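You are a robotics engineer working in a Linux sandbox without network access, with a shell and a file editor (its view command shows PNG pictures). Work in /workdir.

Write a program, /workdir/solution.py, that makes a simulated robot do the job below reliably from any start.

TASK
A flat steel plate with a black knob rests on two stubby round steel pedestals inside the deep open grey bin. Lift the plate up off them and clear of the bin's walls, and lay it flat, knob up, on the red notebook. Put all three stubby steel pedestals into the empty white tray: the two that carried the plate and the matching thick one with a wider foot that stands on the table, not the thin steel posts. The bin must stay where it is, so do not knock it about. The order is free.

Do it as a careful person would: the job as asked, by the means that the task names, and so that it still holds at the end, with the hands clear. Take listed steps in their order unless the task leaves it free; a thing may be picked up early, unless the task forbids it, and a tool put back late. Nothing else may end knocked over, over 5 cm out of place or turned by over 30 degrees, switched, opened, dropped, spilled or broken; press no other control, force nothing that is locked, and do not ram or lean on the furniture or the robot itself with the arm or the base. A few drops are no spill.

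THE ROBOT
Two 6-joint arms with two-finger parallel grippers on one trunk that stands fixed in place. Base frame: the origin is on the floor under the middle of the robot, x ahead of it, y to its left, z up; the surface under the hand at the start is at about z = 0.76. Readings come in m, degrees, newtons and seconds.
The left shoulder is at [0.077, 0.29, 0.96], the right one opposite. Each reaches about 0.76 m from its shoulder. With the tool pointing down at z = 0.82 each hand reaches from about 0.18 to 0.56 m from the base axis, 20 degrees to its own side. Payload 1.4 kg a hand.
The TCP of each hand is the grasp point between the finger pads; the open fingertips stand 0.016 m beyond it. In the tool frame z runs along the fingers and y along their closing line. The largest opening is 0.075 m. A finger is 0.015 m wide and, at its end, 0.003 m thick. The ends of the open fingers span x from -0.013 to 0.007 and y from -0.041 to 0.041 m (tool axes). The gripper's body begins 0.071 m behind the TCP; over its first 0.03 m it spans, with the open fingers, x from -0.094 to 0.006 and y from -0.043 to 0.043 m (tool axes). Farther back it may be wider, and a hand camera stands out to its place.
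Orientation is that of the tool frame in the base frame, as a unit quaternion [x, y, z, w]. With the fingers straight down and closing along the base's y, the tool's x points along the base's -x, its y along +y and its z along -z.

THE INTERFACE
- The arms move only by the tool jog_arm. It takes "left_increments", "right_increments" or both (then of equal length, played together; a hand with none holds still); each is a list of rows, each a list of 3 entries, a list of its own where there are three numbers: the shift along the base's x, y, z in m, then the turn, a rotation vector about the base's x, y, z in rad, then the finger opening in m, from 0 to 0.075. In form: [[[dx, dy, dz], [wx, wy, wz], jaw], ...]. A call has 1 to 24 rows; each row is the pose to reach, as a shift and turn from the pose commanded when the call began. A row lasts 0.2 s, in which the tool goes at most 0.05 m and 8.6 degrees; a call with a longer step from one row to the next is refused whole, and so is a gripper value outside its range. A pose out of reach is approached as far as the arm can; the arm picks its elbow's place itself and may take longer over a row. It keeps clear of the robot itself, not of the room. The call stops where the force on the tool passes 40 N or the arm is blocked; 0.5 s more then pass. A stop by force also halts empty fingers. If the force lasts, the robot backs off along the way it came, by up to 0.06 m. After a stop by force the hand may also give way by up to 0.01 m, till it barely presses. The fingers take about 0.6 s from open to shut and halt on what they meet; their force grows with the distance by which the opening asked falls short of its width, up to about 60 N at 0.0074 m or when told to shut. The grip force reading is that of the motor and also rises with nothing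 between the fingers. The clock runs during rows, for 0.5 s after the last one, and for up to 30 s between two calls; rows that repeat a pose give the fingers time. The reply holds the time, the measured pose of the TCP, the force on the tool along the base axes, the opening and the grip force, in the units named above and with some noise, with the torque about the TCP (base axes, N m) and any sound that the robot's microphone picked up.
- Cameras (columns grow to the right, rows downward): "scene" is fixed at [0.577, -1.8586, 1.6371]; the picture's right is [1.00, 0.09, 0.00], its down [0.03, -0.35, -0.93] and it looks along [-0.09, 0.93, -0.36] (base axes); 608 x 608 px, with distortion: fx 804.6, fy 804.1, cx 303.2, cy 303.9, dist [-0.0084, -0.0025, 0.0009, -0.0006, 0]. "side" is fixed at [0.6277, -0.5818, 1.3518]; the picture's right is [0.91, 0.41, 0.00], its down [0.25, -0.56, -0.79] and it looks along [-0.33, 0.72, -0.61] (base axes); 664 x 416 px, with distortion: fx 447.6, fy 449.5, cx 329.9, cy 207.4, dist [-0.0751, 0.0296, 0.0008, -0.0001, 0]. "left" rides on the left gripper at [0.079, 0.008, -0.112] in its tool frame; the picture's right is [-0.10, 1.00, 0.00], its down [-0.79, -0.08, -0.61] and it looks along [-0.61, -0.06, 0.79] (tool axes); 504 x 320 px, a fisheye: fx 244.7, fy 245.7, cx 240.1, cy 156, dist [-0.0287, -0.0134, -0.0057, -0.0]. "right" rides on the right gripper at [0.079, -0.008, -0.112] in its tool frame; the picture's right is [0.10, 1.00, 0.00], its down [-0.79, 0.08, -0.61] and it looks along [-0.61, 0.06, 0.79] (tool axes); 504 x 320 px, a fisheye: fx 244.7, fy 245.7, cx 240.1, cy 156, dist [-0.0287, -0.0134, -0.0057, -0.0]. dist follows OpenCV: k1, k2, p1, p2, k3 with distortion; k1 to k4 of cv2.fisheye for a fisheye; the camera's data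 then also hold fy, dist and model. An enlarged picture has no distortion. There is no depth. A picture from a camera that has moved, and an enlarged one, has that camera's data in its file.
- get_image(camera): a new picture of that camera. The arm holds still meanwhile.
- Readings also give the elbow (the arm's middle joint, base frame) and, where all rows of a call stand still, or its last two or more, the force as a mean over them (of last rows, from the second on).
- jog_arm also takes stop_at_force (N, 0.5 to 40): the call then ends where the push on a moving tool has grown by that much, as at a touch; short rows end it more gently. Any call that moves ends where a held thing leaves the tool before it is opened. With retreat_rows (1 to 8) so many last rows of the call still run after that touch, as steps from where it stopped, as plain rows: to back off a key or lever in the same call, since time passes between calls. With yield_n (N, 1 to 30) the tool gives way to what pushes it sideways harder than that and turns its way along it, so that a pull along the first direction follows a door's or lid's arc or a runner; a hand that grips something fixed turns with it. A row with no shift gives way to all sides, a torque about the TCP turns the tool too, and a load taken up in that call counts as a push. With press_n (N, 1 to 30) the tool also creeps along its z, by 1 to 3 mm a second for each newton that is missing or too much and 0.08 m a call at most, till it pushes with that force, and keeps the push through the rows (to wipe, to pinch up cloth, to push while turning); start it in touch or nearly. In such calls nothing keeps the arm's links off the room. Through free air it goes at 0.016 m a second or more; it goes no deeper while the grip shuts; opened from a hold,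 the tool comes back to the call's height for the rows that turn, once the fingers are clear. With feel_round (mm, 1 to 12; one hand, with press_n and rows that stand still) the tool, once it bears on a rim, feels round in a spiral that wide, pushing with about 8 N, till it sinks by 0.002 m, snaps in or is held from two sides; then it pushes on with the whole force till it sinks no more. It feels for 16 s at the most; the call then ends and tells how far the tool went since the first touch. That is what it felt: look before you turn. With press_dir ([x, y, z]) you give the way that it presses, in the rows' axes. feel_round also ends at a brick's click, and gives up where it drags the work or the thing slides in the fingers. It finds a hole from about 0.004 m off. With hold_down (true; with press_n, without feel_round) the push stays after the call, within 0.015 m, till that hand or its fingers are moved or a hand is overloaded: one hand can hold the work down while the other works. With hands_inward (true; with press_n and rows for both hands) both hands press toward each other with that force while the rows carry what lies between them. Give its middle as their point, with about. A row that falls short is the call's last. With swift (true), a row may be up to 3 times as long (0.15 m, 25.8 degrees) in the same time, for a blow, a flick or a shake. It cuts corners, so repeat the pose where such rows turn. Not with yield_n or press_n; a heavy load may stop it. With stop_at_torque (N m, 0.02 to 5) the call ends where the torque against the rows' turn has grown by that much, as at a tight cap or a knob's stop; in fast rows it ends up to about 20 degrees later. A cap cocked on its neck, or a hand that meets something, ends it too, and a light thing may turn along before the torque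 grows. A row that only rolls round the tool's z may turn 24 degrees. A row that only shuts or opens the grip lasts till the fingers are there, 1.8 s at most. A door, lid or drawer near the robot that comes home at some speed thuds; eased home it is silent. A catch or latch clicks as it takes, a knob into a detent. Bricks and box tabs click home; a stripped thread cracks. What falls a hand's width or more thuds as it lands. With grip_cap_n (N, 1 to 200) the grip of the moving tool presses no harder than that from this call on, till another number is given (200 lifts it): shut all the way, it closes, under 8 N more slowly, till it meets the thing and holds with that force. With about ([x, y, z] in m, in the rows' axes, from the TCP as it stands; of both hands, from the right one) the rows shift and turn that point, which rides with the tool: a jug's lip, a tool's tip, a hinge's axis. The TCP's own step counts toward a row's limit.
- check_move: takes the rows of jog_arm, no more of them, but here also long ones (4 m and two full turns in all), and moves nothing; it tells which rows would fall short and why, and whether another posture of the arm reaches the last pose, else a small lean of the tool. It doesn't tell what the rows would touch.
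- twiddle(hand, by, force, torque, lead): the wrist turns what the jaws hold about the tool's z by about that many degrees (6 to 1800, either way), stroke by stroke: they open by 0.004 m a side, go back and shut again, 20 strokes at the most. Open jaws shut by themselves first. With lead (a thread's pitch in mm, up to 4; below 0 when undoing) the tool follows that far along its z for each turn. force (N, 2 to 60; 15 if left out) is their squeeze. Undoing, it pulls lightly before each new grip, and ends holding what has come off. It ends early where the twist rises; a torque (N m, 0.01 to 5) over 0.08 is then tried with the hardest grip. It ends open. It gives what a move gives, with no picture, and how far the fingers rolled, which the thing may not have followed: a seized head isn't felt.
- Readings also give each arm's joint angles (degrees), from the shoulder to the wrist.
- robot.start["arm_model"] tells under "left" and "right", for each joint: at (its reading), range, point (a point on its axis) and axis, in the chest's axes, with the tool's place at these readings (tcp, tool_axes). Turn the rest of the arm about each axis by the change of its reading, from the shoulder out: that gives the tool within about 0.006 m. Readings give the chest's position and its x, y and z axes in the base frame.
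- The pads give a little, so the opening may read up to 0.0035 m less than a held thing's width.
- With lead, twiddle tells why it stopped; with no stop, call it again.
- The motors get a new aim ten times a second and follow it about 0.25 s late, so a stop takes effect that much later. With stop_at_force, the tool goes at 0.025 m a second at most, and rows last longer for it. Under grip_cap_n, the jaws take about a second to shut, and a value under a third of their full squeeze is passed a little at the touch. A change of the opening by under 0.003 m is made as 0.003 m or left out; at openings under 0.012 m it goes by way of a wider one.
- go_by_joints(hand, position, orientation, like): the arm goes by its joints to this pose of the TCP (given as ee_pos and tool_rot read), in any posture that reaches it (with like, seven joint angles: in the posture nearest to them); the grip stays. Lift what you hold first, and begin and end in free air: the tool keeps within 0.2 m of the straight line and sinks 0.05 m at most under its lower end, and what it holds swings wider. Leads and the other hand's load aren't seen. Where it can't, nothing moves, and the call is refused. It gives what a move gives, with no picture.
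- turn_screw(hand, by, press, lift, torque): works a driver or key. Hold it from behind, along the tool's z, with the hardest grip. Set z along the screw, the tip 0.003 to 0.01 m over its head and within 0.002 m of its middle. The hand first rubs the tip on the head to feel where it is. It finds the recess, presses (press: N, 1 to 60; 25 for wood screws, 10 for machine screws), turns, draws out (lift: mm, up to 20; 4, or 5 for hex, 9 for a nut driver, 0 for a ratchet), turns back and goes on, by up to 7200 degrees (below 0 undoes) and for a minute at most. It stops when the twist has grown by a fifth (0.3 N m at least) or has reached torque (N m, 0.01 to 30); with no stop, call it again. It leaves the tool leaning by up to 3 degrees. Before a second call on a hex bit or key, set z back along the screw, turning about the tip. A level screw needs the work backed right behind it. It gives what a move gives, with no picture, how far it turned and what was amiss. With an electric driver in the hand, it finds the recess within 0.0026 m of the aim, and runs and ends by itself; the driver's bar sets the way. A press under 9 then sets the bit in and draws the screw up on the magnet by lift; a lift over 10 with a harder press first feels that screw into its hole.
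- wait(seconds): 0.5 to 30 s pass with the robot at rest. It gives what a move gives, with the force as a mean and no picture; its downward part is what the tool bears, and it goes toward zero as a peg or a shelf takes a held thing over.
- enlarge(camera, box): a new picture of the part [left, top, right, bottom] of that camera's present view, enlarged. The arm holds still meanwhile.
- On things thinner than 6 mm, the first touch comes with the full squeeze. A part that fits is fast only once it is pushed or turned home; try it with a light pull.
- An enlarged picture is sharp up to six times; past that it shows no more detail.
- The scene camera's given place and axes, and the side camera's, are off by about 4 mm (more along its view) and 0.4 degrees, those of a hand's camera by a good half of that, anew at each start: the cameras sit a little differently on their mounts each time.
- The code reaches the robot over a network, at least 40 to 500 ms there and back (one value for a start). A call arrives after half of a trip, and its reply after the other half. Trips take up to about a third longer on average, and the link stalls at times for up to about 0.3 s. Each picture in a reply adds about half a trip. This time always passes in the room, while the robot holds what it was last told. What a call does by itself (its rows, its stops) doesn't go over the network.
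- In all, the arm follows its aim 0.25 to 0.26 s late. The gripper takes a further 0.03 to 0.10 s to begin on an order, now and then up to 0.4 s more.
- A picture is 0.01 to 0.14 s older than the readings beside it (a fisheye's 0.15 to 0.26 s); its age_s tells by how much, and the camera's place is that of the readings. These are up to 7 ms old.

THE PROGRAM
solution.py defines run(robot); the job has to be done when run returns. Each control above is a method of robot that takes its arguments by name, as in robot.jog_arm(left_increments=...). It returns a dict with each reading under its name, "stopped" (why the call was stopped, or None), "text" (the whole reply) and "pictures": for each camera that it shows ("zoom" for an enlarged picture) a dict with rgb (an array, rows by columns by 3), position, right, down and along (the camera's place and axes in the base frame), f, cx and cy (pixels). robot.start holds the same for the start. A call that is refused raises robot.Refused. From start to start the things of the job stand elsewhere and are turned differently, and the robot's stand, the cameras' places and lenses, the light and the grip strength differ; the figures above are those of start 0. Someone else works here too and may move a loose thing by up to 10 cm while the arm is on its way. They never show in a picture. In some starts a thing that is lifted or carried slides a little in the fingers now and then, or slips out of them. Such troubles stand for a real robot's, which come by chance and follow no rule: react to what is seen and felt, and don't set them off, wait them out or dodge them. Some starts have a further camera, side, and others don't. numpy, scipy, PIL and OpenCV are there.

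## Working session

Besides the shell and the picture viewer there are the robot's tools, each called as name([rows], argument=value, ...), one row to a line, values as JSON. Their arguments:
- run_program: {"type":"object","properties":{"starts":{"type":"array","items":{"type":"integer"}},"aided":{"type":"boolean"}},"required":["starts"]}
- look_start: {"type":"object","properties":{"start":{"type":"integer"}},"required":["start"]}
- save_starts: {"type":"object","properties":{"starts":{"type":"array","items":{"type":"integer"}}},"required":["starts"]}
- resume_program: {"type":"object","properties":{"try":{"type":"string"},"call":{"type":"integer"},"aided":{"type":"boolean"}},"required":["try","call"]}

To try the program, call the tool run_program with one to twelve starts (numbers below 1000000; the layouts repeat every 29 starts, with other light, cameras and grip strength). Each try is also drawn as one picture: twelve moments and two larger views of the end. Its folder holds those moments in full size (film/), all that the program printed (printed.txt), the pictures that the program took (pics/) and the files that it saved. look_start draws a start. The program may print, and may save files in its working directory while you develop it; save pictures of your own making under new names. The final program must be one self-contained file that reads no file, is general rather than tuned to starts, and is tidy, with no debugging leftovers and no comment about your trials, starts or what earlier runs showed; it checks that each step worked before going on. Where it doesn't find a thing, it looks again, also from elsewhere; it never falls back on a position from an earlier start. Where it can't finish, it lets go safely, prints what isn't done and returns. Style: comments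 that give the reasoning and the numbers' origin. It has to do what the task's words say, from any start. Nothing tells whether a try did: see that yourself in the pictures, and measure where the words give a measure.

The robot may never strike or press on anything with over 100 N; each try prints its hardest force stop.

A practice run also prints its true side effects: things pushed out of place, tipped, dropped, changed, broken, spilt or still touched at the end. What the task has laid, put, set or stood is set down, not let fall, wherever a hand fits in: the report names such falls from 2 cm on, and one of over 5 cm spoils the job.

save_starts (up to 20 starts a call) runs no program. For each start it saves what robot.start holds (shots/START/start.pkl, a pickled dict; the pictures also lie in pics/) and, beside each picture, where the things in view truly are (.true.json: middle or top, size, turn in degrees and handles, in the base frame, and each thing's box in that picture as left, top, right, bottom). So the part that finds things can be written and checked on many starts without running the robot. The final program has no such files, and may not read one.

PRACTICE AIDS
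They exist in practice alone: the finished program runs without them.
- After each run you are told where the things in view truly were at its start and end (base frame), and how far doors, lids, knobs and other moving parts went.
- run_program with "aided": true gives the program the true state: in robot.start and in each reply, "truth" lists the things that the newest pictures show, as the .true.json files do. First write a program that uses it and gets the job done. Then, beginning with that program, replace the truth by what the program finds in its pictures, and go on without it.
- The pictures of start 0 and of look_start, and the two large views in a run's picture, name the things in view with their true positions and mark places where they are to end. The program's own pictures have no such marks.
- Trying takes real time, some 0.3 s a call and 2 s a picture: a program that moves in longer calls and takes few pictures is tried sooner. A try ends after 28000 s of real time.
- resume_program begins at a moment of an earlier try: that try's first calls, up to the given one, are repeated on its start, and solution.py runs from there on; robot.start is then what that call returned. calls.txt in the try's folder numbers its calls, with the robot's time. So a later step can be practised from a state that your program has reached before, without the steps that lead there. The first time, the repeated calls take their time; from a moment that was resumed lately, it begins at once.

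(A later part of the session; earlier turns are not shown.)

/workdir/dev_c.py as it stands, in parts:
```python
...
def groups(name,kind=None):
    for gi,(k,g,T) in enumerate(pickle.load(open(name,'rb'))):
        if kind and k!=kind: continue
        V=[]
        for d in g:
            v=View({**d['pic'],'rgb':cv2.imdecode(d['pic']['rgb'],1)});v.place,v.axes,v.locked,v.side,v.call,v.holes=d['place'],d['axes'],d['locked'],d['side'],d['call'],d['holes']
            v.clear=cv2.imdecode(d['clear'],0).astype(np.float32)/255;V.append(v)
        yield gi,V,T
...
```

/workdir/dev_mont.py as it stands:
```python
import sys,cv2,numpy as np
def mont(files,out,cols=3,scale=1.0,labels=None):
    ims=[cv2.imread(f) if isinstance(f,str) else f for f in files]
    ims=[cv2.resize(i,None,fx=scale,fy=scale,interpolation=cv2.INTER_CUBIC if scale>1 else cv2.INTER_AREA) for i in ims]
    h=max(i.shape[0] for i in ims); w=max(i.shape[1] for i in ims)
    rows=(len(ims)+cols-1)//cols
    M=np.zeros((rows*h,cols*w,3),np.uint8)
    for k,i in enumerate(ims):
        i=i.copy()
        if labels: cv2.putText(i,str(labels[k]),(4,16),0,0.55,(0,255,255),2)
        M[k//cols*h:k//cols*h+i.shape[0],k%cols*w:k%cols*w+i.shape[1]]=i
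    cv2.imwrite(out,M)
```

```bash
cd /workdir; ls runs | tail -30; cat dev_log.py dev_tr.py dev_cache.py dev_c.py; ls runs/009_start0; cat runs/009_start0/notes.txt | head -150
```

```text
003_start1
004_start1
004_start18
005_start3
005_start5
006_start12
006_start22
007_start3
008_start3
009_start0
009_start1
009_start2
009_start4
009_start5
009_start6
009_start7
009_start8
import pickle,cv2,numpy as np,glob
def load(d):
    L=pickle.load(open(d+'/log.pkl','rb'))
    for _,_,o in L:
        for p in o.get('pictures',{}).values(): p['rgb']=cv2.imdecode(p.pop('png'),1)
    return L
def source(parts='abcdefg'):
    return ''.join(open(f).read() for f in sorted(glob.glob('src/*.py')) if f[4] in parts)
import sys
from dev_log import *
for d in sys.argv[1:]:
    print('==',d);L=load(d);last={}
    for i,(n,k,o) in enumerate(L):
        if o.get('stopped') or o.get('heard'): 
            s=[kk for kk in k if 'incr' in kk][0].split('_')[0] if n=='jog_arm' else 'right'
            print(i,o.get('time_s'),'STOP',o.get('stopped'),o.get('heard'),o.get(s+'_ee_pos'),o.get(s+'_gripper_width'))
        for t in o.get('truth',[]):
            if t['name'] in('bath lid','tall pedestal','notebook','drying tray','parts bin') and 'centre' in t:
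                key=(t['name'],)+tuple(np.round(np.array(t['centre'])/0.004))+(t['tilt']//4,)
                if key not in last and (n!='jog_arm' or o.get('stopped') or t['name']!='tall pedestal' and t['name']!='bath lid' or len(sys.argv)==2): last[key]=1;print(i,n[:3],t['name'],t['centre'],t['yaw'],'tilt',t['tilt'])
"""replay logs -> cache/<run>.pkl: list of groups (kind, [(picture, place, axes, clear, locked, side, call)], truth in my frame)"""
import sys,os,builtins
from dev_log import *
exec(source('abcd'))
print=lambda *a:None
os.makedirs('cache',exist_ok=True)
def things(o): return [t for t in o.get('truth',[]) if 'centre' in t and t['name'] in('bath lid','tall pedestal','notebook','drying tray','parts bin')]
for d in sys.argv[1:]:
    L=load(d)
    class Rb: start=L[0][2]
    arms={s:Arm(Rb,s) for s in ('left','right')};V={'left':[],'right':[]};seq=[];first=True
    for i,(n,k,o) in enumerate(L[1:],1):
        if 'left_ee_pos' in o:
            for a in arms.values(): a.reply=o
        if n=='get_image' and k['camera'] in arms:
            c=k['camera'];a=arms[c];p=o['pictures'][c];v=a.look(p);v.side=c;v.call=i;v.pic=p;v.truth=things(o);v.wide=a.width()>.07;v.jaw=a.width();seq.append(v)
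            if first:
                V[c].append(v)
                if len(V[c])==4: a.fit_mount([v for v in V[c] if v.locked])
                if len(V['left'])==4:
                    first=False;arms['left'].renumber(grid_offset(V['right'],V['left']),V['left'])
    if not seq: continue
    T0={}
    for t in things(L[0][2])+[t for v in seq[:8] for t in v.truth]: T0.setdefault(t['name'],t)
    (s,f),=search(seq[:8],plate_shape(.802),T0['bath lid']['centre'],(.06,.06),np.zeros(1))
    off=(np.round((f[:2]-T0['bath lid']['centre'][:2]-.0125)/.025)*.025+.0125)
    groups=[]
    for v in seq:
        v.place[:2]-=off;v.holes=v.holes-off
        if groups and v.wide and groups[-1][-1].wide and len(groups[-1])<(8 if len(groups)==1 else 6): groups[-1].append(v)
        else: groups.append([v])
    out=[]
    for g in groups:
        T={'peds':[]}
        for v in g:
            for t in v.truth:
                if t['name']=='tall pedestal':
                    if not any(np.allclose(t['centre'],u['centre'],atol=.004) for u in T['peds']): T['peds'].append(t)
                else: T[t['name']]=t
        for k in ('parts bin','drying tray','notebook'): T0[k]=T.setdefault(k,T0.get(k))
        out.append(('survey' if g[0].wide else 'hover',[dict(pic={**v.pic,'rgb':cv2.imencode('.png',v.rgb)[1]},place=v.place,axes=v.axes,clear=cv2.imencode('.png',(v.clear*255).astype(np.uint8))[1],locked=v.locked,side=v.side,call=v.call,holes=v.holes,jaw=v.jaw) for v in g],T))
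    pickle.dump(out,open('cache/'+os.path.basename(d)+'.pkl','wb'));builtins.print(d,off,[(k[0],len(g)) for k,g,_ in out],flush=True)
import sys,os,time,builtins
from dev_log import *
from dev_mont import mont
exec(source('abcdef'))
np.set_printoptions(precision=3,suppress=True,linewidth=220)
def groups(name,kind=None):
    for gi,(k,g,T) in enumerate(pickle.load(open(name,'rb'))):
        if kind and k!=kind: continue
        V=[]
        for d in g:
            v=View({**d['pic'],'rgb':cv2.imdecode(d['pic']['rgb'],1)});v.place,v.axes,v.locked,v.side,v.call,v.holes=d['place'],d['axes'],d['locked'],d['side'],d['call'],d['holes']
            v.clear=cv2.imdecode(d['clear'],0).astype(np.float32)/255;V.append(v)
        yield gi,V,T
fr=lambda t:np.r_[t['centre'][:2],np.radians(t['yaw'])]
calls.txt
film
film.png
log.pkl
notes.txt
pics
printed.txt
solution.py
   [right lock 174] [  1.6 -17.2   6. ]
   [right lock 122] [-5.6  9.2 -2.8]
   [right lock 106] [-0.2 -0.4  1.3]
   [right lock 52] [ 1.2 -3.1 -0.7]
   [left lock 126] [  8.5 -13.7  -2.2]
   [left lock 137] [-1.8  1.5  1.1]
   [left lock 86] [-1.2 -2.7  0.4]
   [left lock 172] [ 0.6  0.9 -1.2]
offset scores [492. 411. 319. 279.]
   bin 0.38 [ 0.5116 -0.1614  0.    ]
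   notebook 0.3 [0.4646 0.2246 3.0209]
   plate [(0.56, array([ 0.5122, -0.1674, -0.008 ])), (0.26, array([ 0.51  , -0.1674,  0.    ]))]
   tray 0.45 [0.5214 0.0386 0.    ]
   pedestal 0.26 [ 0.38   -0.0268]
   pedestal 0.1 [0.392  0.3246]
   choice plate [(3.75, 1.58), (0.84, 0.18)]
   choice plate [(3.77, 1.58), (0.32, 0.11)]
36s CARRY right plate [ 0.512 -0.167  0.824 95.007 32.002] [ 0.521  0.039  0.8    5.    32.002]
   hover 0.38 [ 0.  -1.2] False
   grip 0.023 60.0 [ 1.3  0.5 -0.   5.8  7.8]
   lifted 0.023 [ -0.9   0.1 -12.7  17.1   5.6]
   across 0.023 [-2.  -1.2  5.2 -1.1  0.7]
     down 15 [-1.7 -0.2 14.5 -0.5 -1.4] [0.5, 2.3, 0.6]
     down 12 [-1.5  0.2 12.8 -0.5 -1.4] [-3.8, -1.7, 1.1]
     down 9 [-1.2  0.5  8.8  0.9 -3.3] [-2.7, -0.8, -1.6]
     down 6 [-0.3  0.2  6.8  1.4 -1.4] [-2.2, -0.7, 0.4]
     down 3 [-0.5  0.2  3.  -0.2  1.1] [-3.0, -1.9, 0.4]
     down 0 [-0.4  0.3  2.4  0.3  3. ] [0.5, 0.9, 0.1]
     down -3 [0.7 0.9 1.6 1.2 9.3] [-4.9, -4.0, 1.9]
     down -6 [ 1.7  1.6  1.7  1.8 11.1] [-1.3, 0.6, 0.1]
     eased [ 1.9  1.3  1.9  1.2 11.2] [-2.7, -2.6, -0.8]
     open [ 2.   1.   1.9 -0.1 11.2] [-1.3, -1.9, 0.7] 0.0398
   [right lock 100] [ 1.4 -0.8 -0.3]
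   [right lock 107] [-0.1  0.5 -0.2]
   [right lock 52] [-0.1  0.7  0.1]
   [left lock 143] [-0.3  1.9 -0.1]
   [left lock 71] [ 0.7 -1.   0.7]
   [left lock 166] [ 0.3 -0.9 -0.8]
   notebook 0.29 [0.4646 0.224  3.0209]
   plate [(0.27, array([ 0.5068, -0.1728,  0.    ])), (0.48, array([0.5254, 0.0388, 1.5628]))]
   pedestal 0.27 [ 0.5128 -0.2114]
   pedestal 0.25 [ 0.5134 -0.1614]
   pedestal 0.25 [ 0.38   -0.0268]
   pedestal 0.14 [0.394  0.3394]
   pedestal 0.11 [0.372  0.2074]
   choice plate [(0.16, 0.03), (0.64, 0.13)]
117s CARRY left plate [ 0.525  0.039  0.8   90.007 -4.   ] [ 0.465  0.224  0.795 -5.    -4.   ]
   [left lock 62] [-1.9  1.3 -1.2]
   hover 0.33 [-2.   1.4] True
   grip 0.023 60.3 [-0.8  0.1 -3.5 -0.4  1.9]
   lifted 0.023 [ -4.5   2.2 -16.    1.8  11.3]
   across 0.023 [ 4.3 -3.4  2.  -1.9  8.9]
     down 15 [-0.3  0.3 14.7  0.1  0.8] [1.5, -0.5, 0.5]
     down 12 [-0.3  0.4 12.1  0.1 -1.2] [-0.5, 0.2, 0.1]
     down 9 [0.5 0.4 9.7 0.1 0.8] [-0.8, -1.0, 0.6]
     down 6 [1.2 0.3 6.5 0.1 2.8] [0.4, -0.4, 1.1]
     down 3 [0.6 0.2 3.6 0.1 0.8] [-0.2, -0.5, 0.1]
     down 0 [0.6 0.5 0.4 0.1 0.8] [-1.0, -0.3, 0.8]
     down -3 [ 0.8  0.5 -2.5  0.1  0.8] [-0.7, -0.6, 0.3]
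     down -6 [ 0.3  1.2 -3.5  0.   0.8] [-5.8, -1.1, 1.1]
     down -9 [ 0.7  1.  -3.7 -2.   2.8] [-2.0, -0.3, 2.6]
     down -12 [ 1.1  1.4 -4.2 -2.1  4.8] [0.7, -1.1, 3.9]
     eased [ 0.6  1.3 -3.5 -2.1  0.8] [3.6, -1.2, 0.5]
     open [-0.6  1.8 -5.1 -2.1 -1.2] [1.1, -0.2, 1.5] 0.04
   [left lock 148] [0.1 0.9 0.2]
   [left lock 63] [2.2 0.7 3.9]
   [left lock 171] [ 0.2 -1.  -2.5]
   [right lock 100] [ 0.5 -0.3  0.2]
   [right lock 109] [ 0.1  0.2 -0.1]
   [right lock 56] [-0.6  0.4 -0.1]
   notebook 0.29 [0.4646 0.224  3.0209]
   plate [(0.26, array([ 0.5068, -0.1734,  0.    ])), (0.47, array([0.4666, 0.2234, 3.0449]))]
   tray 0.46 [0.5214 0.0386 0.    ]
   pedestal 0.26 [ 0.38   -0.0268]
   pedestal 0.25 [ 0.5126 -0.2114]
   pedestal 0.21 [ 0.5134 -0.1614]
   pedestal 0.13 [ 0.596  -0.2946]
   pedestal 0.13 [ 0.5746 -0.2946]
   choice pedestal [(inf, inf), (0.22, 0.03)]
196s CARRY right pedestal [ 0.513 -0.161  0.792 90.007 28.002] [ 0.521  0.039  0.789 25.002 28.002]
   hover 0.25 [-1.4  1.4] False
   grip 0.0239 60.2 [ 0.1  1.  -1.3 -2.9  0.7]
   lifted 0.0239 [ -1.3   0.5 -12.   -3.   -3.4]
   across 0.0239 [-2.6 -1.2  0.2  5.  -7.2]
     down 15 [ 0.1  0.2 16.6 -1.3 -2.7] [3.6, 2.6, -0.2]
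     down 12 [ 0.9  1.8 15.  -0.2  8. ] [4.9, 4.3, -1.1]
     down 9 [ 1.2  1.9 14.2 -2.1 10. ] [1.3, 0.0, 0.6]
     down 6 [ 1.7  2.1 12.2 -2.2 11.9] [-0.4, -0.3, 1.4]
     down 3 [ 1.6  2.2  9.3 -2.2 11.9] [0.4, -0.3, 0.1]
     down 0 [ 1.2  2.1  6.1 -2.1 10. ] [0.1, -0.6, -0.1]
     down -3 [ 1.1  1.7  3.1 -2.1 10. ] [-2.6, -1.9, 1.2]
     down -6 [ 1.8  3.   3.2 -0.8 16.8] [1.6, 0.4, 1.0]
     down -9 [ 2.7  3.3  3.  -0.8 18.7] [-1.2, -2.6, 1.9]
     down -12 [ 3.2  4.1  2.8  0.1 23.3] [-0.9, -0.9, 3.6]
     eased [ 3.4  4.2  3.3  0.1 23.3] [-1.0, -1.7, 1.5]
     open [ 3.5  4.1  3.2  0.1 23.3] [-1.6, -1.0, 0.9] 0.04
   [right lock 106] [ 0.4  0.2 -0.5]
   [right lock 104] [0.1 0.2 0.1]
   [right lock 55] [-0.4  0.5 -0.2]
   [left lock 142] [-0.6  1.3 -0.1]
   [left lock 76] [ 0.1 -1.1  0.2]
   [left lock 171] [ 0.4 -0.8 -0.6]
   notebook 0.28 [0.464  0.224  3.0209]
   plate [(0.27, array([ 0.507 , -0.1734,  0.    ])), (0.47, array([0.4666, 0.2234, 3.0449]))]
   tray 0.45 [0.5214 0.0392 0.    ]
   pedestal 0.27 [ 0.5132 -0.2114]
   pedestal 0.27 [ 0.38   -0.0268]
   pedestal 0.26 [0.5254 0.0388]
   pedestal 0.13 [ 0.5746 -0.2946]
   pedestal 0.11 [0.372 0.164]
   choice pedestal [(inf, inf), (0.29, 0.07)]
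274s CARRY right pedestal [ 0.513 -0.211  0.792 90.007 24.002] [ 0.477  0.039  0.789  5.    24.002]
   [right lock 33] [ 0.3 -1.3 -0.1]
   hover 0.3 [-1.2  0. ] True
   grip 0.0239 59.7 [-0.3  0.3 -1.2 -4.8  1. ]
   lifted 0.0239 [ -1.2   0.8 -14.5   5.6  -5.2]
   across 0.0239 [-2.5  0.3  9.1  2.4 10.9]
     down 15 [-0.1  0.4 14.9 -3.8 -4.7] [-3.6, -4.3, -1.4]
     down 12 [-0.2  0.6 11.8 -1.8 -6.7] [0.0, -0.1, -1.3]
     down 9 [ 0.9  2.  11.2 -1.4 -4.8] [-0.5, -0.9, 0.0]
     down 6 [ 1.9  2.3  8.6 -2.4  1. ] [6.0, 4.5, -1.0]
     down 3 [ 0.5  1.5  5.1 -1.4 -2.8] [-5.5, -7.0, 0.3]
     down 0 [ 0.9  1.7  3.3 -0.9 -0.9] [2.5, 2.2, -0.6]
     down -3 [ 0.8  1.6  1.9 -0.9  1. ] [0.3, -0.8, 0.1]
     down -6 [ 1.2  2.   1.6 -2.2  3.4] [-2.5, -3.3, 1.1]
     down -9 [ 2.1  3.2  1.9 -1.7  7.3] [1.7, 1.6, 2.1]
     eased [ 2.3  3.2  2.1 -2.2  9.3] [-1.3, -1.2, 0.6]
     open [ 3.   3.   2.1 -1.9 13.6] [0.5, -1.1, 0.0] 0.04
   [right lock 101] [-0.3  0.   0.2]
   [right lock 107] [-0.3 -0.2  0.1]
   [right lock 52] [0.5 0.5 0.5]
   [left lock 145] [-0.3  1.5  0. ]
   [left lock 71] [-0.3 -1.1 -0.1]
   [left lock 169] [ 0.3 -0.6 -0.3]
   notebook 0.29 [0.464  0.224  3.0209]
   plate [(0.26, array([ 0.507 , -0.1874,  0.    ])), (0.48, array([0.4666, 0.2234, 3.0449]))]
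   tray 0.46 [0.5212 0.0394 0.    ]
   pedestal 0.26 [ 0.38   -0.0266]
   pedestal 0.24 [0.5254 0.0386]
   pedestal 0.22 [0.4806 0.04  ]
   pedestal 0.11 [0.372 0.164]
   choice pedestal [(0.54, 0.18), (0.65, 0.17)]
351s CARRY left pedestal [  0.38   -0.027   0.788 -20.001  32.002] [ 0.565  0.039  0.789  0.    32.002]
   [left lock 65] [-0.8  1.4 -0.1]
   hover 0.2 [ 2.  -1.4] True
   grip 0.0239 60.1 [ 0.3 -0.6  0.8 -0.3  6.8]
   lifted 0.0239 [ -5.1   6.6 -19.8   2.  -35.9]
   across 0.0239 [-2.2 -1.5  7.8 -6.8  6.8]
     down 15 [-0.1  0.6 13.6  0.7  0.9] [5.4, -2.8, -0.3]
     down 12 [-0.7  0.5 11.1 -3.1  0.9] [-4.1, 2.6, 0.6]
```

View /workdir/runs/009_start0/film.png

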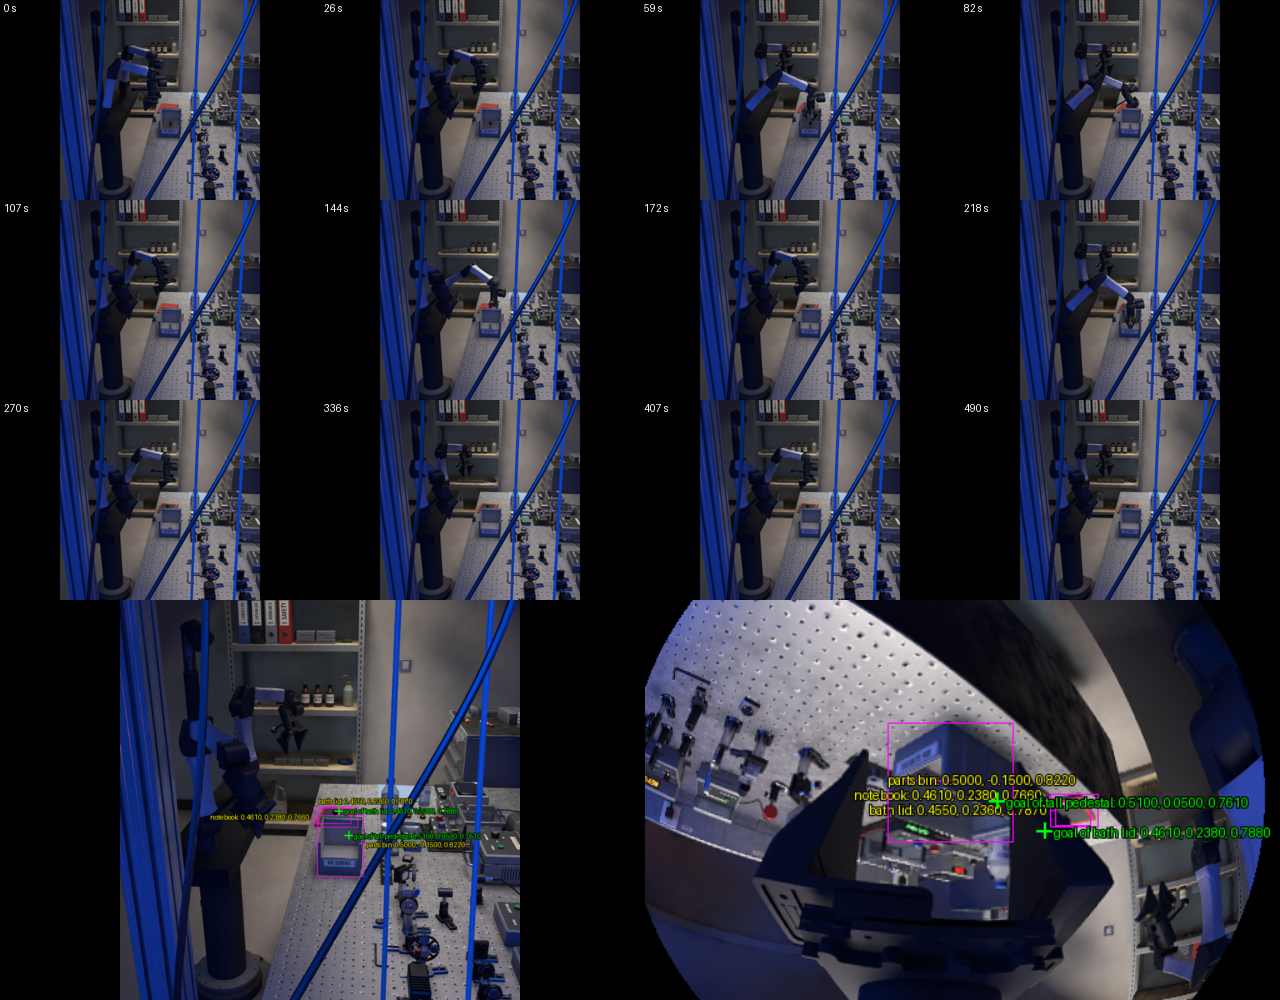

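```bash
cd /workdir; sed -n 150,220p runs/009_start0/notes.txt; cat runs/009_start0/printed.txt; ls runs/009_start0/pics | head -80; cat dev_mont.py
```

```text
     down 12 [-0.7  0.5 11.1 -3.1  0.9] [-4.1, 2.6, 0.6]
     down 9 [-0.5  0.7  8.9  0.7  0.9] [-1.5, 0.7, 0.9]
     down 6 [-0.5  0.3  6.1  0.7  1. ] [0.1, -1.4, 0.1]
     down 3 [ 1.1 -0.1  4.9  0.   7.2] [1.7, -1.1, -0.1]
     down 0 [ 2.3 -0.8  4.7  0.7 11.4] [-0.2, 0.3, 1.2]
     down -3 [ 2.6 -1.3  4.5  0.6 15.2] [-1.2, 0.9, 3.0]
     eased [ 2.5 -1.3  5.1  0.6 15.2] [-1.1, -0.2, 0.7]
     open [ 2.5 -1.1  5.1 -0.7 15.3] [-5.1, 3.7, 0.5] 0.04
   [left lock 147] [ 0.   0.8 -0.2]
   [left lock 82] [-0.7 -1.3 -0.1]
   [left lock 174] [ 0.4 -0.5 -0.5]
   [right lock 108] [ 0.5 -0.6  0.3]
   [right lock 108] [-0.1  0.4  0.1]
   [right lock 57] [-0.6  0.6 -0.2]
   notebook 0.28 [0.464  0.224  3.0209]
   plate [(0.27, array([ 0.5062, -0.1874,  0.    ])), (0.48, array([0.4666, 0.2228, 3.0449]))]
   tray 0.44 [ 0.5206  0.0394 -0.008 ]
   pedestal 0.2 [0.5254 0.0386]
   pedestal 0.18 [0.4806 0.0394]
   pedestal 0.17 [0.566 0.036]
   pedestal 0.14 [ 0.5746 -0.2946]
   pedestal 0.13 [ 0.5306 -0.2946]
425s Trouble: there is no safe way to go on
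   [left lock 153] [ 0.   0.7 -0. ]
   [left lock 69] [-0.5 -1.  -0.2]
   [left lock 175] [ 0.6 -0.6 -0.4]
   [right lock 132] [ 0.7 -0.9  0.2]
   [right lock 119] [0.2 0.3 0.1]
   [right lock 74] [-0.5  0.8 -0.4]
   notebook 0.3 [0.4646 0.2246 3.0209]
   plate [(0.29, array([ 0.5042, -0.1694,  0.    ])), (0.45, array([0.4666, 0.2228, 3.0449]))]
   tray 0.51 [0.5214 0.04   0.    ]
   pedestal 0.21 [0.4806 0.04  ]
   pedestal 0.18 [0.5246 0.0386]
   pedestal 0.16 [0.566  0.0348]
   pedestal 0.15 [0.3726 0.2566]
458s Trouble: there is no safe way to go on
   [left lock 133] [-0.5  1.2 -0. ]
   [left lock 107] [ 0.  -1.2 -0.2]
   [left lock 182] [-0.  -0.2 -0.7]
   [right lock 68] [ 1.2 -0.9 -0.8]
   [right lock 92] [-0.6  0.7  0.2]
   [right lock 54] [-0.2  0.6  0.1]
   notebook 0.28 [0.4646 0.224  3.0209]
   plate [(0.24, array([ 0.5076, -0.1752,  0.    ])), (0.47, array([0.4666, 0.2232, 3.0449]))]
   tray 0.49 [0.5214 0.0386 0.    ]
   pedestal 0.25 [0.4806 0.04  ]
   pedestal 0.18 [0.526  0.0386]
   pedestal 0.15 [ 0.5546 -0.2992]
490s Trouble: there is no safe way to go on
425s Trouble: there is no safe way to go on
458s Trouble: there is no safe way to go on
490s Trouble: there is no safe way to go on
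000_left.json
000_left.png
000_right.json
000_right.png
000_scene.json
000_scene.png
000_side.json
000_side.png
004_right.json
004_right.png
007_right.json
007_right.png
009_right.json
009_right.png
012_right.json
012_right.png
014_left.json
014_left.png
017_left.json
017_left.png
019_left.json
019_left.png
022_left.json
022_left.png
027_right.json
027_right.png
059_right.json
059_right.png
061_right.json
061_right.png
064_right.json
064_right.png
068_left.json
068_left.png
070_left.json
070_left.png
073_left.json
073_left.png
079_left.json
079_left.png
115_left.json
115_left.png
117_left.json
117_left.png
119_left.json
119_left.png
123_right.json
123_right.png
125_right.json
125_right.png
128_right.json
128_right.png
133_right.json
133_right.png
166_right.json
166_right.png
168_right.json
168_right.png
171_right.json
171_right.png
174_left.json
174_left.png
176_left.json
176_left.png
179_left.json
179_left.png
184_right.json
184_right.png
215_right.json
215_right.png
217_right.json
217_right.png
219_right.json
219_right.png
223_left.json
223_left.png
225_left.json
225_left.png
227_left.json
227_left.png
import sys,cv2,numpy as np
def mont(files,out,cols=3,scale=1.0,labels=None):
    ims=[cv2.imread(f) if isinstance(f,str) else f for f in files]
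    ims=[cv2.resize(i,None,fx=scale,fy=scale,interpolation=cv2.INTER_CUBIC if scale>1 else cv2.INTER_AREA) for i in ims]
    h=max(i.shape[0] for i in ims); w=max(i.shape[1] for i in ims)
    rows=(len(ims)+cols-1)//cols
    M=np.zeros((rows*h,cols*w,3),np.uint8)
    for k,i in enumerate(ims):
        i=i.copy()
        if labels: cv2.putText(i,str(labels[k]),(4,16),0,0.55,(0,255,255),2)
        M[k//cols*h:k//cols*h+i.shape[0],k%cols*w:k%cols*w+i.shape[1]]=i
    cv2.imwrite(out,M)
```

```bash
cd /workdir; cat > dev_v1.py <<'E'
exec(open('dev_c.py').read())
name=sys.argv[1];want=int(sys.argv[2])
G=list(groups(name))
print([(gi,len(V)) for gi,V,T in G])
gi,V,T=G[want]
print([ (p['centre'],p['tilt']) for p in T['peds']])
mont([v.rgb[...,::-1].copy() for v in V],'v/a.png',3,1.0,[f'{v.side} {v.call} {v.locked}' for v in V])
E
python3 dev_v1.py cache/009_start0.pkl -1
```

```text
[(0, 8), (1, 1), (2, 6), (3, 1), (4, 6), (5, 1), (6, 6), (7, 1), (8, 6), (9, 1), (10, 6), (11, 6), (12, 6)]
[([0.467, 0.053, 0.783], 0), ([0.511, 0.052, 0.783], 0), ([0.552, 0.049, 0.783], 0)]
```

View /workdir/v/a.png

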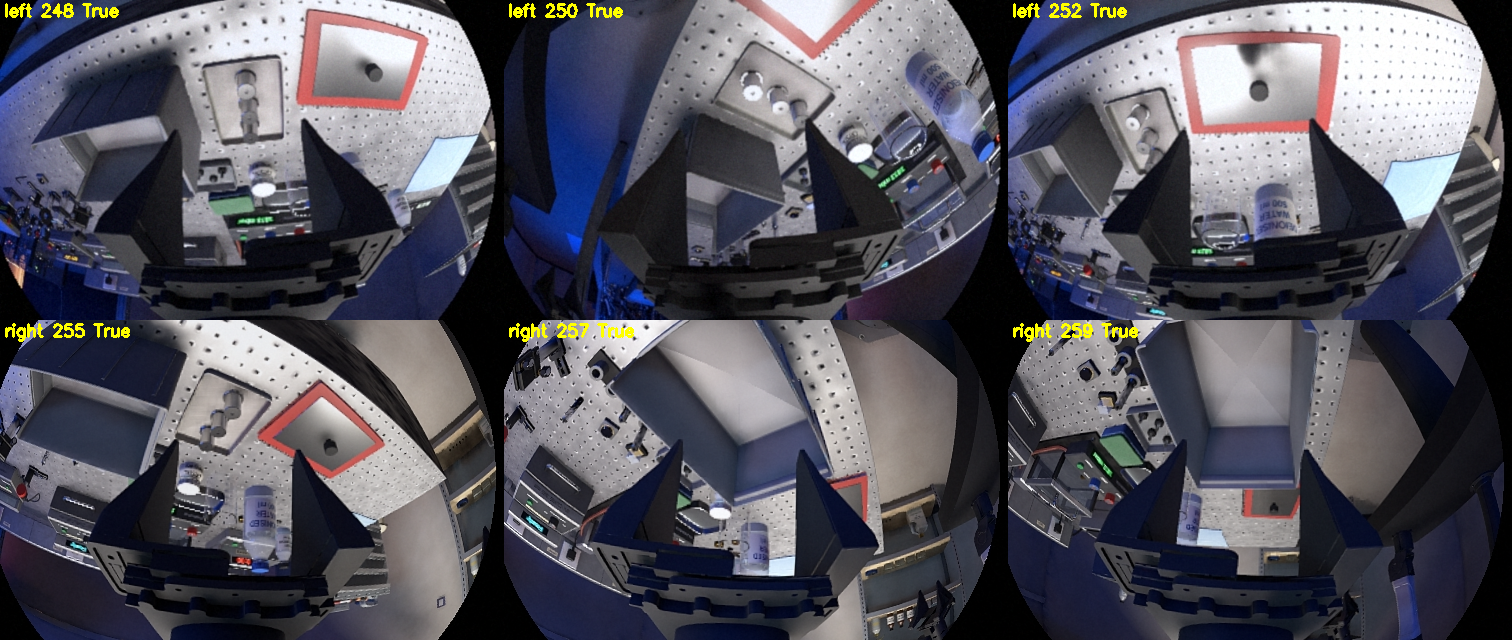

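```bash
cd /workdir; ls runs/*/pics/*zoom* | head -20; f=$(ls runs/*/pics/*zoom*.json | head -1); cat $f; grep -h enlarge runs/*/calls.txt | head
```

```text
runs/003_start1/pics/003_zoom.json
runs/003_start1/pics/003_zoom.png
runs/003_start1/pics/009_zoom.json
runs/003_start1/pics/009_zoom.png
runs/003_start1/pics/012_zoom.json
runs/003_start1/pics/012_zoom.png
runs/003_start1/pics/020_zoom.json
runs/003_start1/pics/020_zoom.png
runs/003_start1/pics/029_zoom.json
runs/003_start1/pics/029_zoom.png
runs/004_start1/pics/003_zoom.json
runs/004_start1/pics/003_zoom.png
runs/004_start1/pics/007_zoom.json
runs/004_start1/pics/007_zoom.png
runs/004_start1/pics/010_zoom.json
runs/004_start1/pics/010_zoom.png
runs/004_start1/pics/013_zoom.json
runs/004_start1/pics/013_zoom.png
runs/005_start3/pics/001_zoom.json
runs/005_start3/pics/001_zoom.png
{"position": [0.3189, -0.2058, 1.0823], "right": [-0.0969, 0.9953, 0.0049], "down": [0.7847, 0.0734, 0.6156], "along": [0.6123, 0.0635, -0.7881], "f": 535.6, "cx": 252.2, "cy": 240.2, "age_s": 0.233}3 1.7 s enlarge
8 6.6 s enlarge
11 6.8 s enlarge
18 12.2 s enlarge
26 19.5 s enlarge
3 4.8 s enlarge
6 8.7 s enlarge
9 10.8 s enlarge
12 12.7 s enlarge
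1 0.1 s enlarge
```

```bash
cd /workdir; python3 -c "
from dev_mont import *
import glob
fs=sorted(glob.glob('runs/00[3456]_start*/pics/*zoom.png'))
print([(f,cv2.imread(f).shape) for f in fs])
mont(fs[:12],'v/a.png',4,0.75,[f[5:] for f in fs])
"; grep -n enlarge runs/00[345]_start*/solution.py
```

```text
[('runs/003_start1/pics/003_zoom.png', (504, 504, 3)), ('runs/003_start1/pics/009_zoom.png', (504, 504, 3)), ('runs/003_start1/pics/012_zoom.png', (608, 608, 3)), ('runs/003_start1/pics/020_zoom.png', (608, 608, 3)), ('runs/003_start1/pics/029_zoom.png', (504, 504, 3)), ('runs/004_start1/pics/003_zoom.png', (608, 608, 3)), ('runs/004_start1/pics/007_zoom.png', (608, 608, 3)), ('runs/004_start1/pics/010_zoom.png', (608, 608, 3)), ('runs/004_start1/pics/013_zoom.png', (608, 608, 3)), ('runs/005_start3/pics/001_zoom.png', (608, 608, 3)), ('runs/005_start3/pics/002_zoom.png', (608, 608, 3)), ('runs/005_start3/pics/003_zoom.png', (608, 608, 3)), ('runs/005_start3/pics/004_zoom.png', (608, 608, 3)), ('runs/005_start5/pics/001_zoom.png', (608, 608, 3)), ('runs/005_start5/pics/002_zoom.png', (608, 608, 3)), ('runs/005_start5/pics/003_zoom.png', (608, 608, 3)), ('runs/005_start5/pics/004_zoom.png', (608, 608, 3))]
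runs/003_start1/solution.py:29:    o=robot.enlarge(camera='right',box=[140,60,340,260]);LOG.append(o);print(o['text']);print({k:v for k,v in o['pictures']['zoom'].items() if k!='rgb'},o['pictures']['zoom']['rgb'].shape)
runs/003_start1/solution.py:34:    LOG.append(robot.enlarge(camera='right',box=[140,60,340,260]))
runs/003_start1/solution.py:36:    LOG.append(robot.enlarge(camera='scene',box=[200,100,500,400]))
runs/003_start1/solution.py:43:    LOG.append(robot.enlarge(camera='scene',box=[200,100,500,400]))
runs/003_start1/solution.py:48:    LOG.append(robot.enlarge(camera='left',box=[140,60,340,260]))
runs/004_start1/solution.py:68:        LOG.append(robot.enlarge(camera='scene',box=[int(u-130),int(v-130),int(u+130),int(v+130)]))
runs/004_start18/solution.py:68:        LOG.append(robot.enlarge(camera='scene',box=[int(u-130),int(v-130),int(u+130),int(v+130)]))
runs/005_start3/solution.py:65:            try: LOG.append(robot.enlarge(camera=cam,box=[int(max(u-h,0)),int(max(v-h,0)),int(min(u+h,607)),int(min(v+h,607))]))
runs/005_start5/solution.py:65:            try: LOG.append(robot.enlarge(camera=cam,box=[int(max(u-h,0)),int(max(v-h,0)),int(min(u+h,607)),int(min(v+h,607))]))
```

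View /workdir/v/a.png

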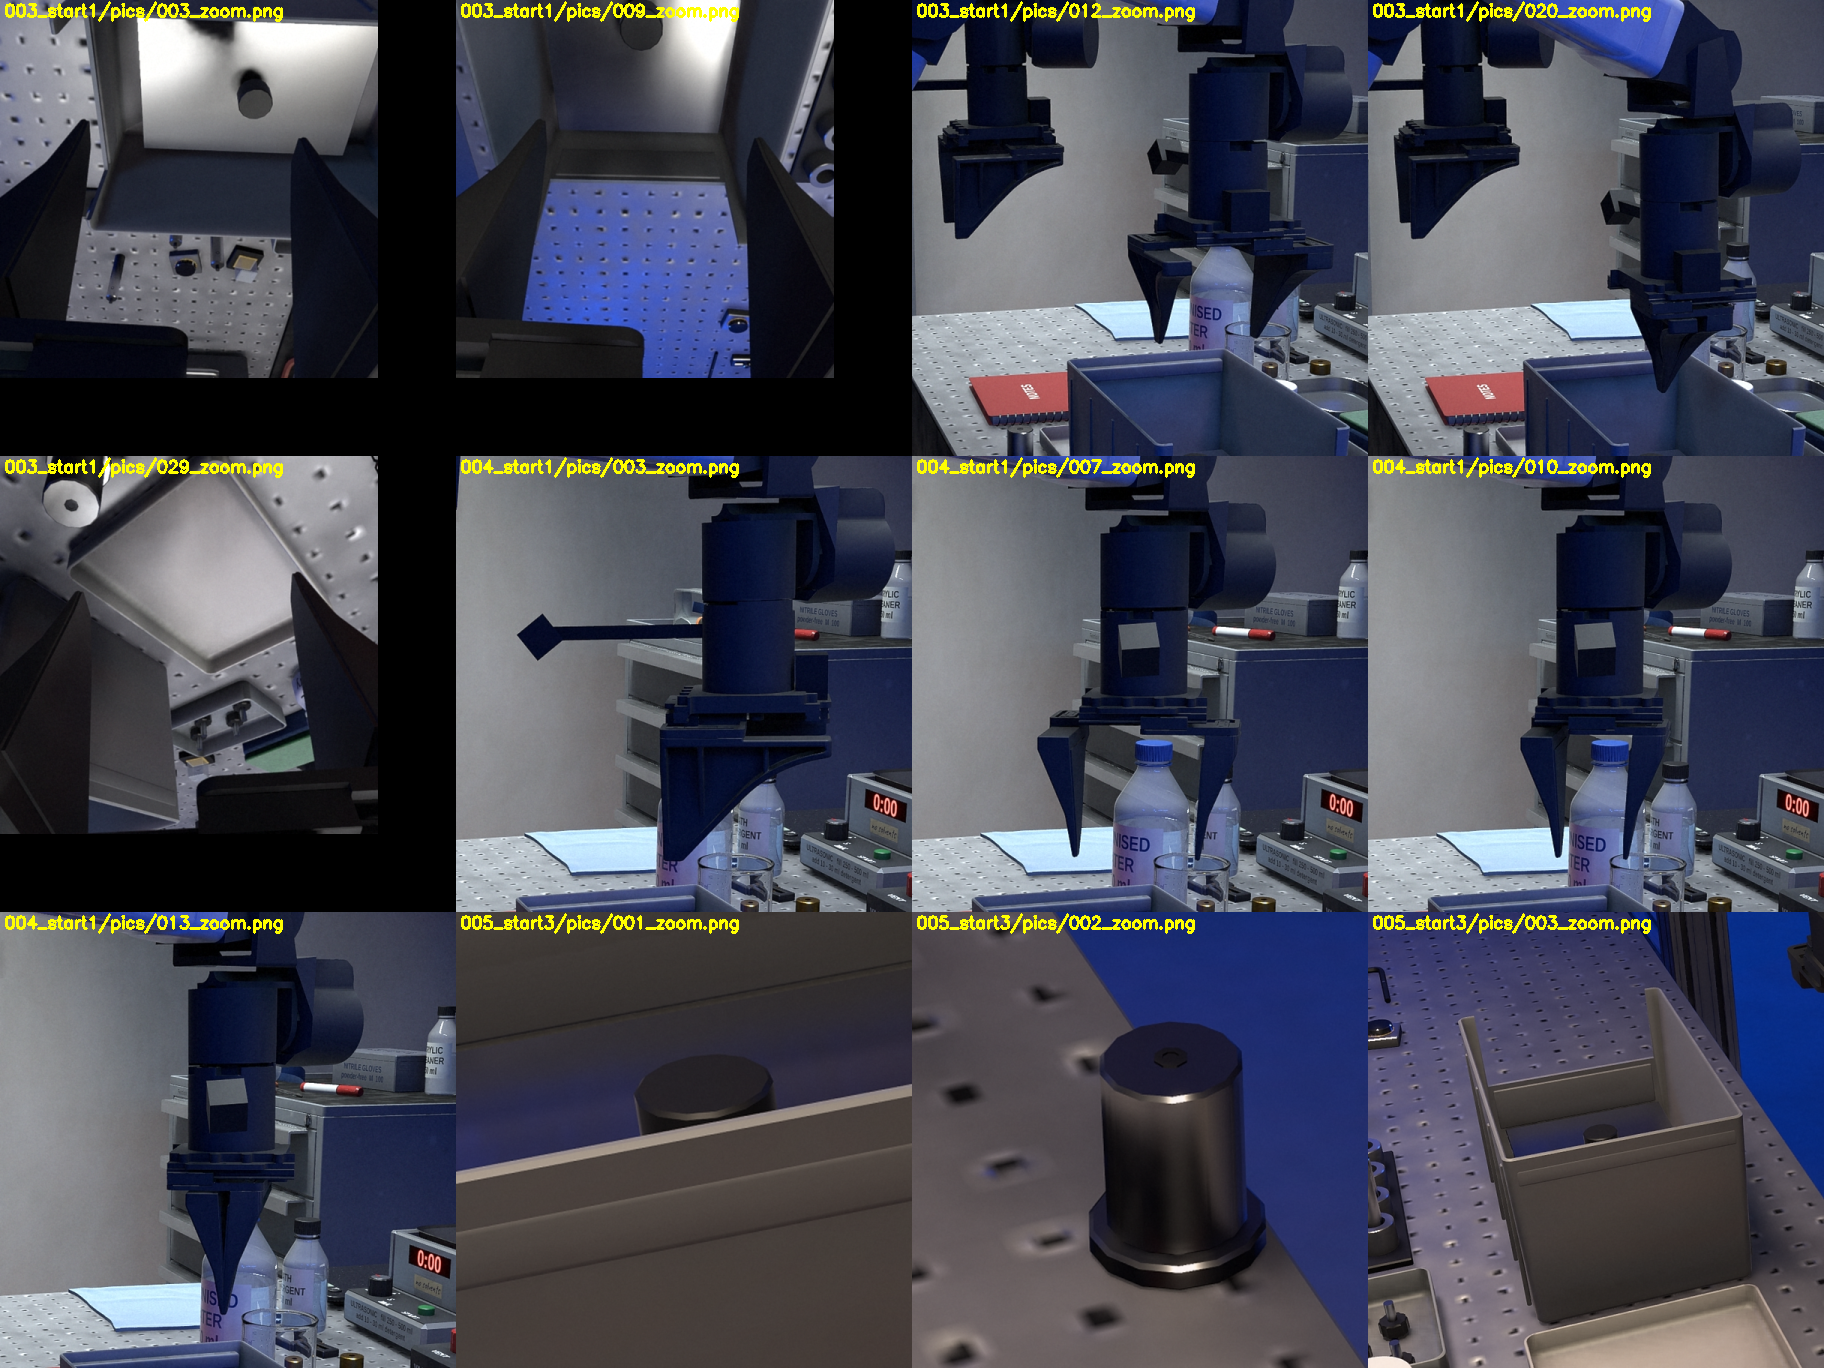

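```bash
cd /workdir; cat > dev_v2.py <<'E'
exec(open('dev_c.py').read())
ims=[];lab=[]
for name in ['cache/009_start8.pkl','cache/008_start3.pkl']:
    G=list(groups(name))
    print([(gi,len(V)) for gi,V,T in G])
    for gi,V,T in G[2:4]:
        print(T.get('bath lid'),T['parts bin']['centre'])
        for v in V:
            if v.side=='right':
                im=(255*(v.rgb[...,::-1]/255.)**0.6).astype(np.uint8)
                ims.append(im);lab.append(f'{name[6:]} {v.call} {v.locked}')
mont(ims,'v/a.png',3,1.2,lab)
E
python3 dev_v2.py; python3 dev_tr.py runs/009_start8 runs/008_start3 runs/009_start4; cat runs/009_start8/notes.txt | sed -n 10,40p
```

```text
[(0, 8), (1, 1), (2, 6), (3, 6)]
{'name': 'bath lid', 'centre': [0.522, -0.208, 0.808], 'size': [0.165, 0.116, 0.028], 'yaw': -90.0, 'tilt': 34, 'foot_top_z': [0.764, 0.853]} [0.55, -0.2, 0.822]
{'name': 'bath lid', 'centre': [0.522, -0.208, 0.808], 'size': [0.165, 0.116, 0.028], 'yaw': -90.0, 'tilt': 34, 'foot_top_z': [0.764, 0.853]} [0.55, -0.2, 0.822]
[(0, 8), (1, 1), (2, 6), (3, 6), (4, 6), (5, 6), (6, 6), (7, 6), (8, 6), (9, 6), (10, 6), (11, 1), (12, 6)]
{'name': 'bath lid', 'centre': [0.472, -0.154, 0.808], 'size': [0.165, 0.116, 0.028], 'yaw': -90.0, 'tilt': 34, 'foot_top_z': [0.764, 0.853]} [0.5, -0.15, 0.822]
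{'name': 'bath lid', 'centre': [0.472, -0.154, 0.808], 'size': [0.165, 0.116, 0.028], 'yaw': -90.0, 'tilt': 34, 'foot_top_z': [0.764, 0.853]} [0.5, -0.15, 0.822]
== runs/009_start8
0 sta bath lid [0.55, -0.205, 0.816] -90.0 tilt 0
0 sta notebook [0.569, 0.294, 0.766] -83.0 tilt 0
0 sta tall pedestal [0.453, -0.044, 0.779] 161.0 tilt 0
0 sta drying tray [0.56, 0.0, 0.769] 0.0 tilt 0
0 sta parts bin [0.55, -0.2, 0.822] 0.0 tilt 0
30 69.2 STOP stopped in row 15 (right hand): the held thing left the tool; the commanded pose is now the measured one thud [0.5471, -0.2025, 0.9425] 0.0
30 jog bath lid [0.522, -0.208, 0.808] -90.0 tilt 34
== runs/008_start3
0 sta bath lid [0.5, -0.155, 0.816] -90.0 tilt 0
0 sta notebook [0.437, 0.273, 0.766] -168.0 tilt 0
0 sta tall pedestal [0.367, 0.046, 0.779] -135.0 tilt 0
0 sta drying tray [0.51, 0.05, 0.769] 0.0 tilt 0
0 sta parts bin [0.5, -0.15, 0.822] 0.0 tilt 0
28 68.5 STOP stopped in row 8 (right hand): the held thing left the tool; the commanded pose is now the measured one None [0.4908, -0.1499, 0.8907] 0.0
28 jog bath lid [0.472, -0.154, 0.808] -90.0 tilt 34
182 get bath lid [0.5, -0.164, 0.807] -81.0 tilt 21
== runs/009_start4
0 sta bath lid [0.5, -0.155, 0.816] -90.0 tilt 0
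0 sta notebook [0.504, 0.267, 0.766] 43.0 tilt 0
0 sta tall pedestal [0.371, -0.055, 0.779] 9.0 tilt 0
0 sta parts bin [0.5, -0.15, 0.822] 0.0 tilt 0
0 sta drying tray [0.528, 0.045, 0.769] 6.0 tilt 0
54 get bath lid [0.528, 0.047, 0.792] 177.0 tilt 0
56 get tall pedestal [0.5, -0.2, 0.783] -90.0 tilt 0
56 get tall pedestal [0.5, -0.15, 0.783] -90.0 tilt 0
101 get bath lid [0.507, 0.263, 0.787] 131.0 tilt 0
200 get tall pedestal [0.53, 0.049, 0.783] -163.0 tilt 0
225 400.5 STOP stopped in row 8 (right hand): the held thing left the tool; the commanded pose is now the measured one None [0.4965, -0.2033, 0.8446] 0.0
225 jog tall pedestal [0.49, -0.201, 0.783] -89.0 tilt 0
250 454.1 STOP stopped in row 9 (right hand): the held thing left the tool; the commanded pose is now the measured one None [0.4876, -0.2044, 0.8625] 0.0
250 jog tall pedestal [0.479, -0.2, 0.783] -75.0 tilt 0
   bin 0.37 [ 0.5616 -0.1854  0.    ]
   notebook 0.34 [0.578  0.3074 1.6835]
   plate [(0.52, array([ 0.563 , -0.1922,  0.    ])), (0.22, array([ 0.5654, -0.1666,  0.008 ]))]
   tray 0.41 [0.5706 0.02   0.    ]
   pedestal 0.24 [ 0.4652 -0.0312]
   pedestal 0.11 [ 0.6266 -0.054 ]
   pedestal 0.11 [0.392  0.4206]
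   pedestal 0.1 [0.392 0.442]
   pedestal 0.09 [0.436  0.3026]
   pedestal 0.08 [ 0.4934 -0.1906]
   choice plate [(inf, inf), (inf, inf)]
   choice plate [(inf, inf), (0.36, 0.11)]
37s CARRY right plate [  0.563  -0.192   0.824 -30.002  28.002] [ 0.541  0.035  0.8   40.003 28.002]
   [right lock 66] [-1.3 -0.7 -2.3]
   hover 0.35 [-1.4  0. ] True
   grip 0.0231 51.7 [-0.1 -0.1 -0.9 -2.   1.6]
69s Trouble: the right arm stopped in row 15 (right hand): the held thing left the tool; the commanded pose is now the measured one
   [right lock 97] [ 0.6 -1.2 -0.8]
   [right lock 69] [-0.5  0.3  0.8]
   [right lock 65] [-0.8  0.6 -0.5]
   [left lock 133] [-0.4  1.1 -0.7]
   [left lock 110] [ 0.  -1.8  0.1]
   [left lock 211] [-0.3  0.3 -0.3]
   notebook 0.34 [0.5792 0.308  1.6755]
   plate [(0.2, array([ 0.551, -0.193, -0.008])), (0.22, array([0.5628, 0.0146, 1.5708]))]
99s Trouble: the plate isn't in sight
   [right lock 136] [-0.3 -0.9 -0.7]
   [right lock 126] [0.4 0.2 0.1]
   [right lock 65] [-1.   0.8 -0.5]
   [left lock 137] [ 0.3  0.9 -0.2]
   [left lock 83] [-0.6 -0.3 -0.7]
```

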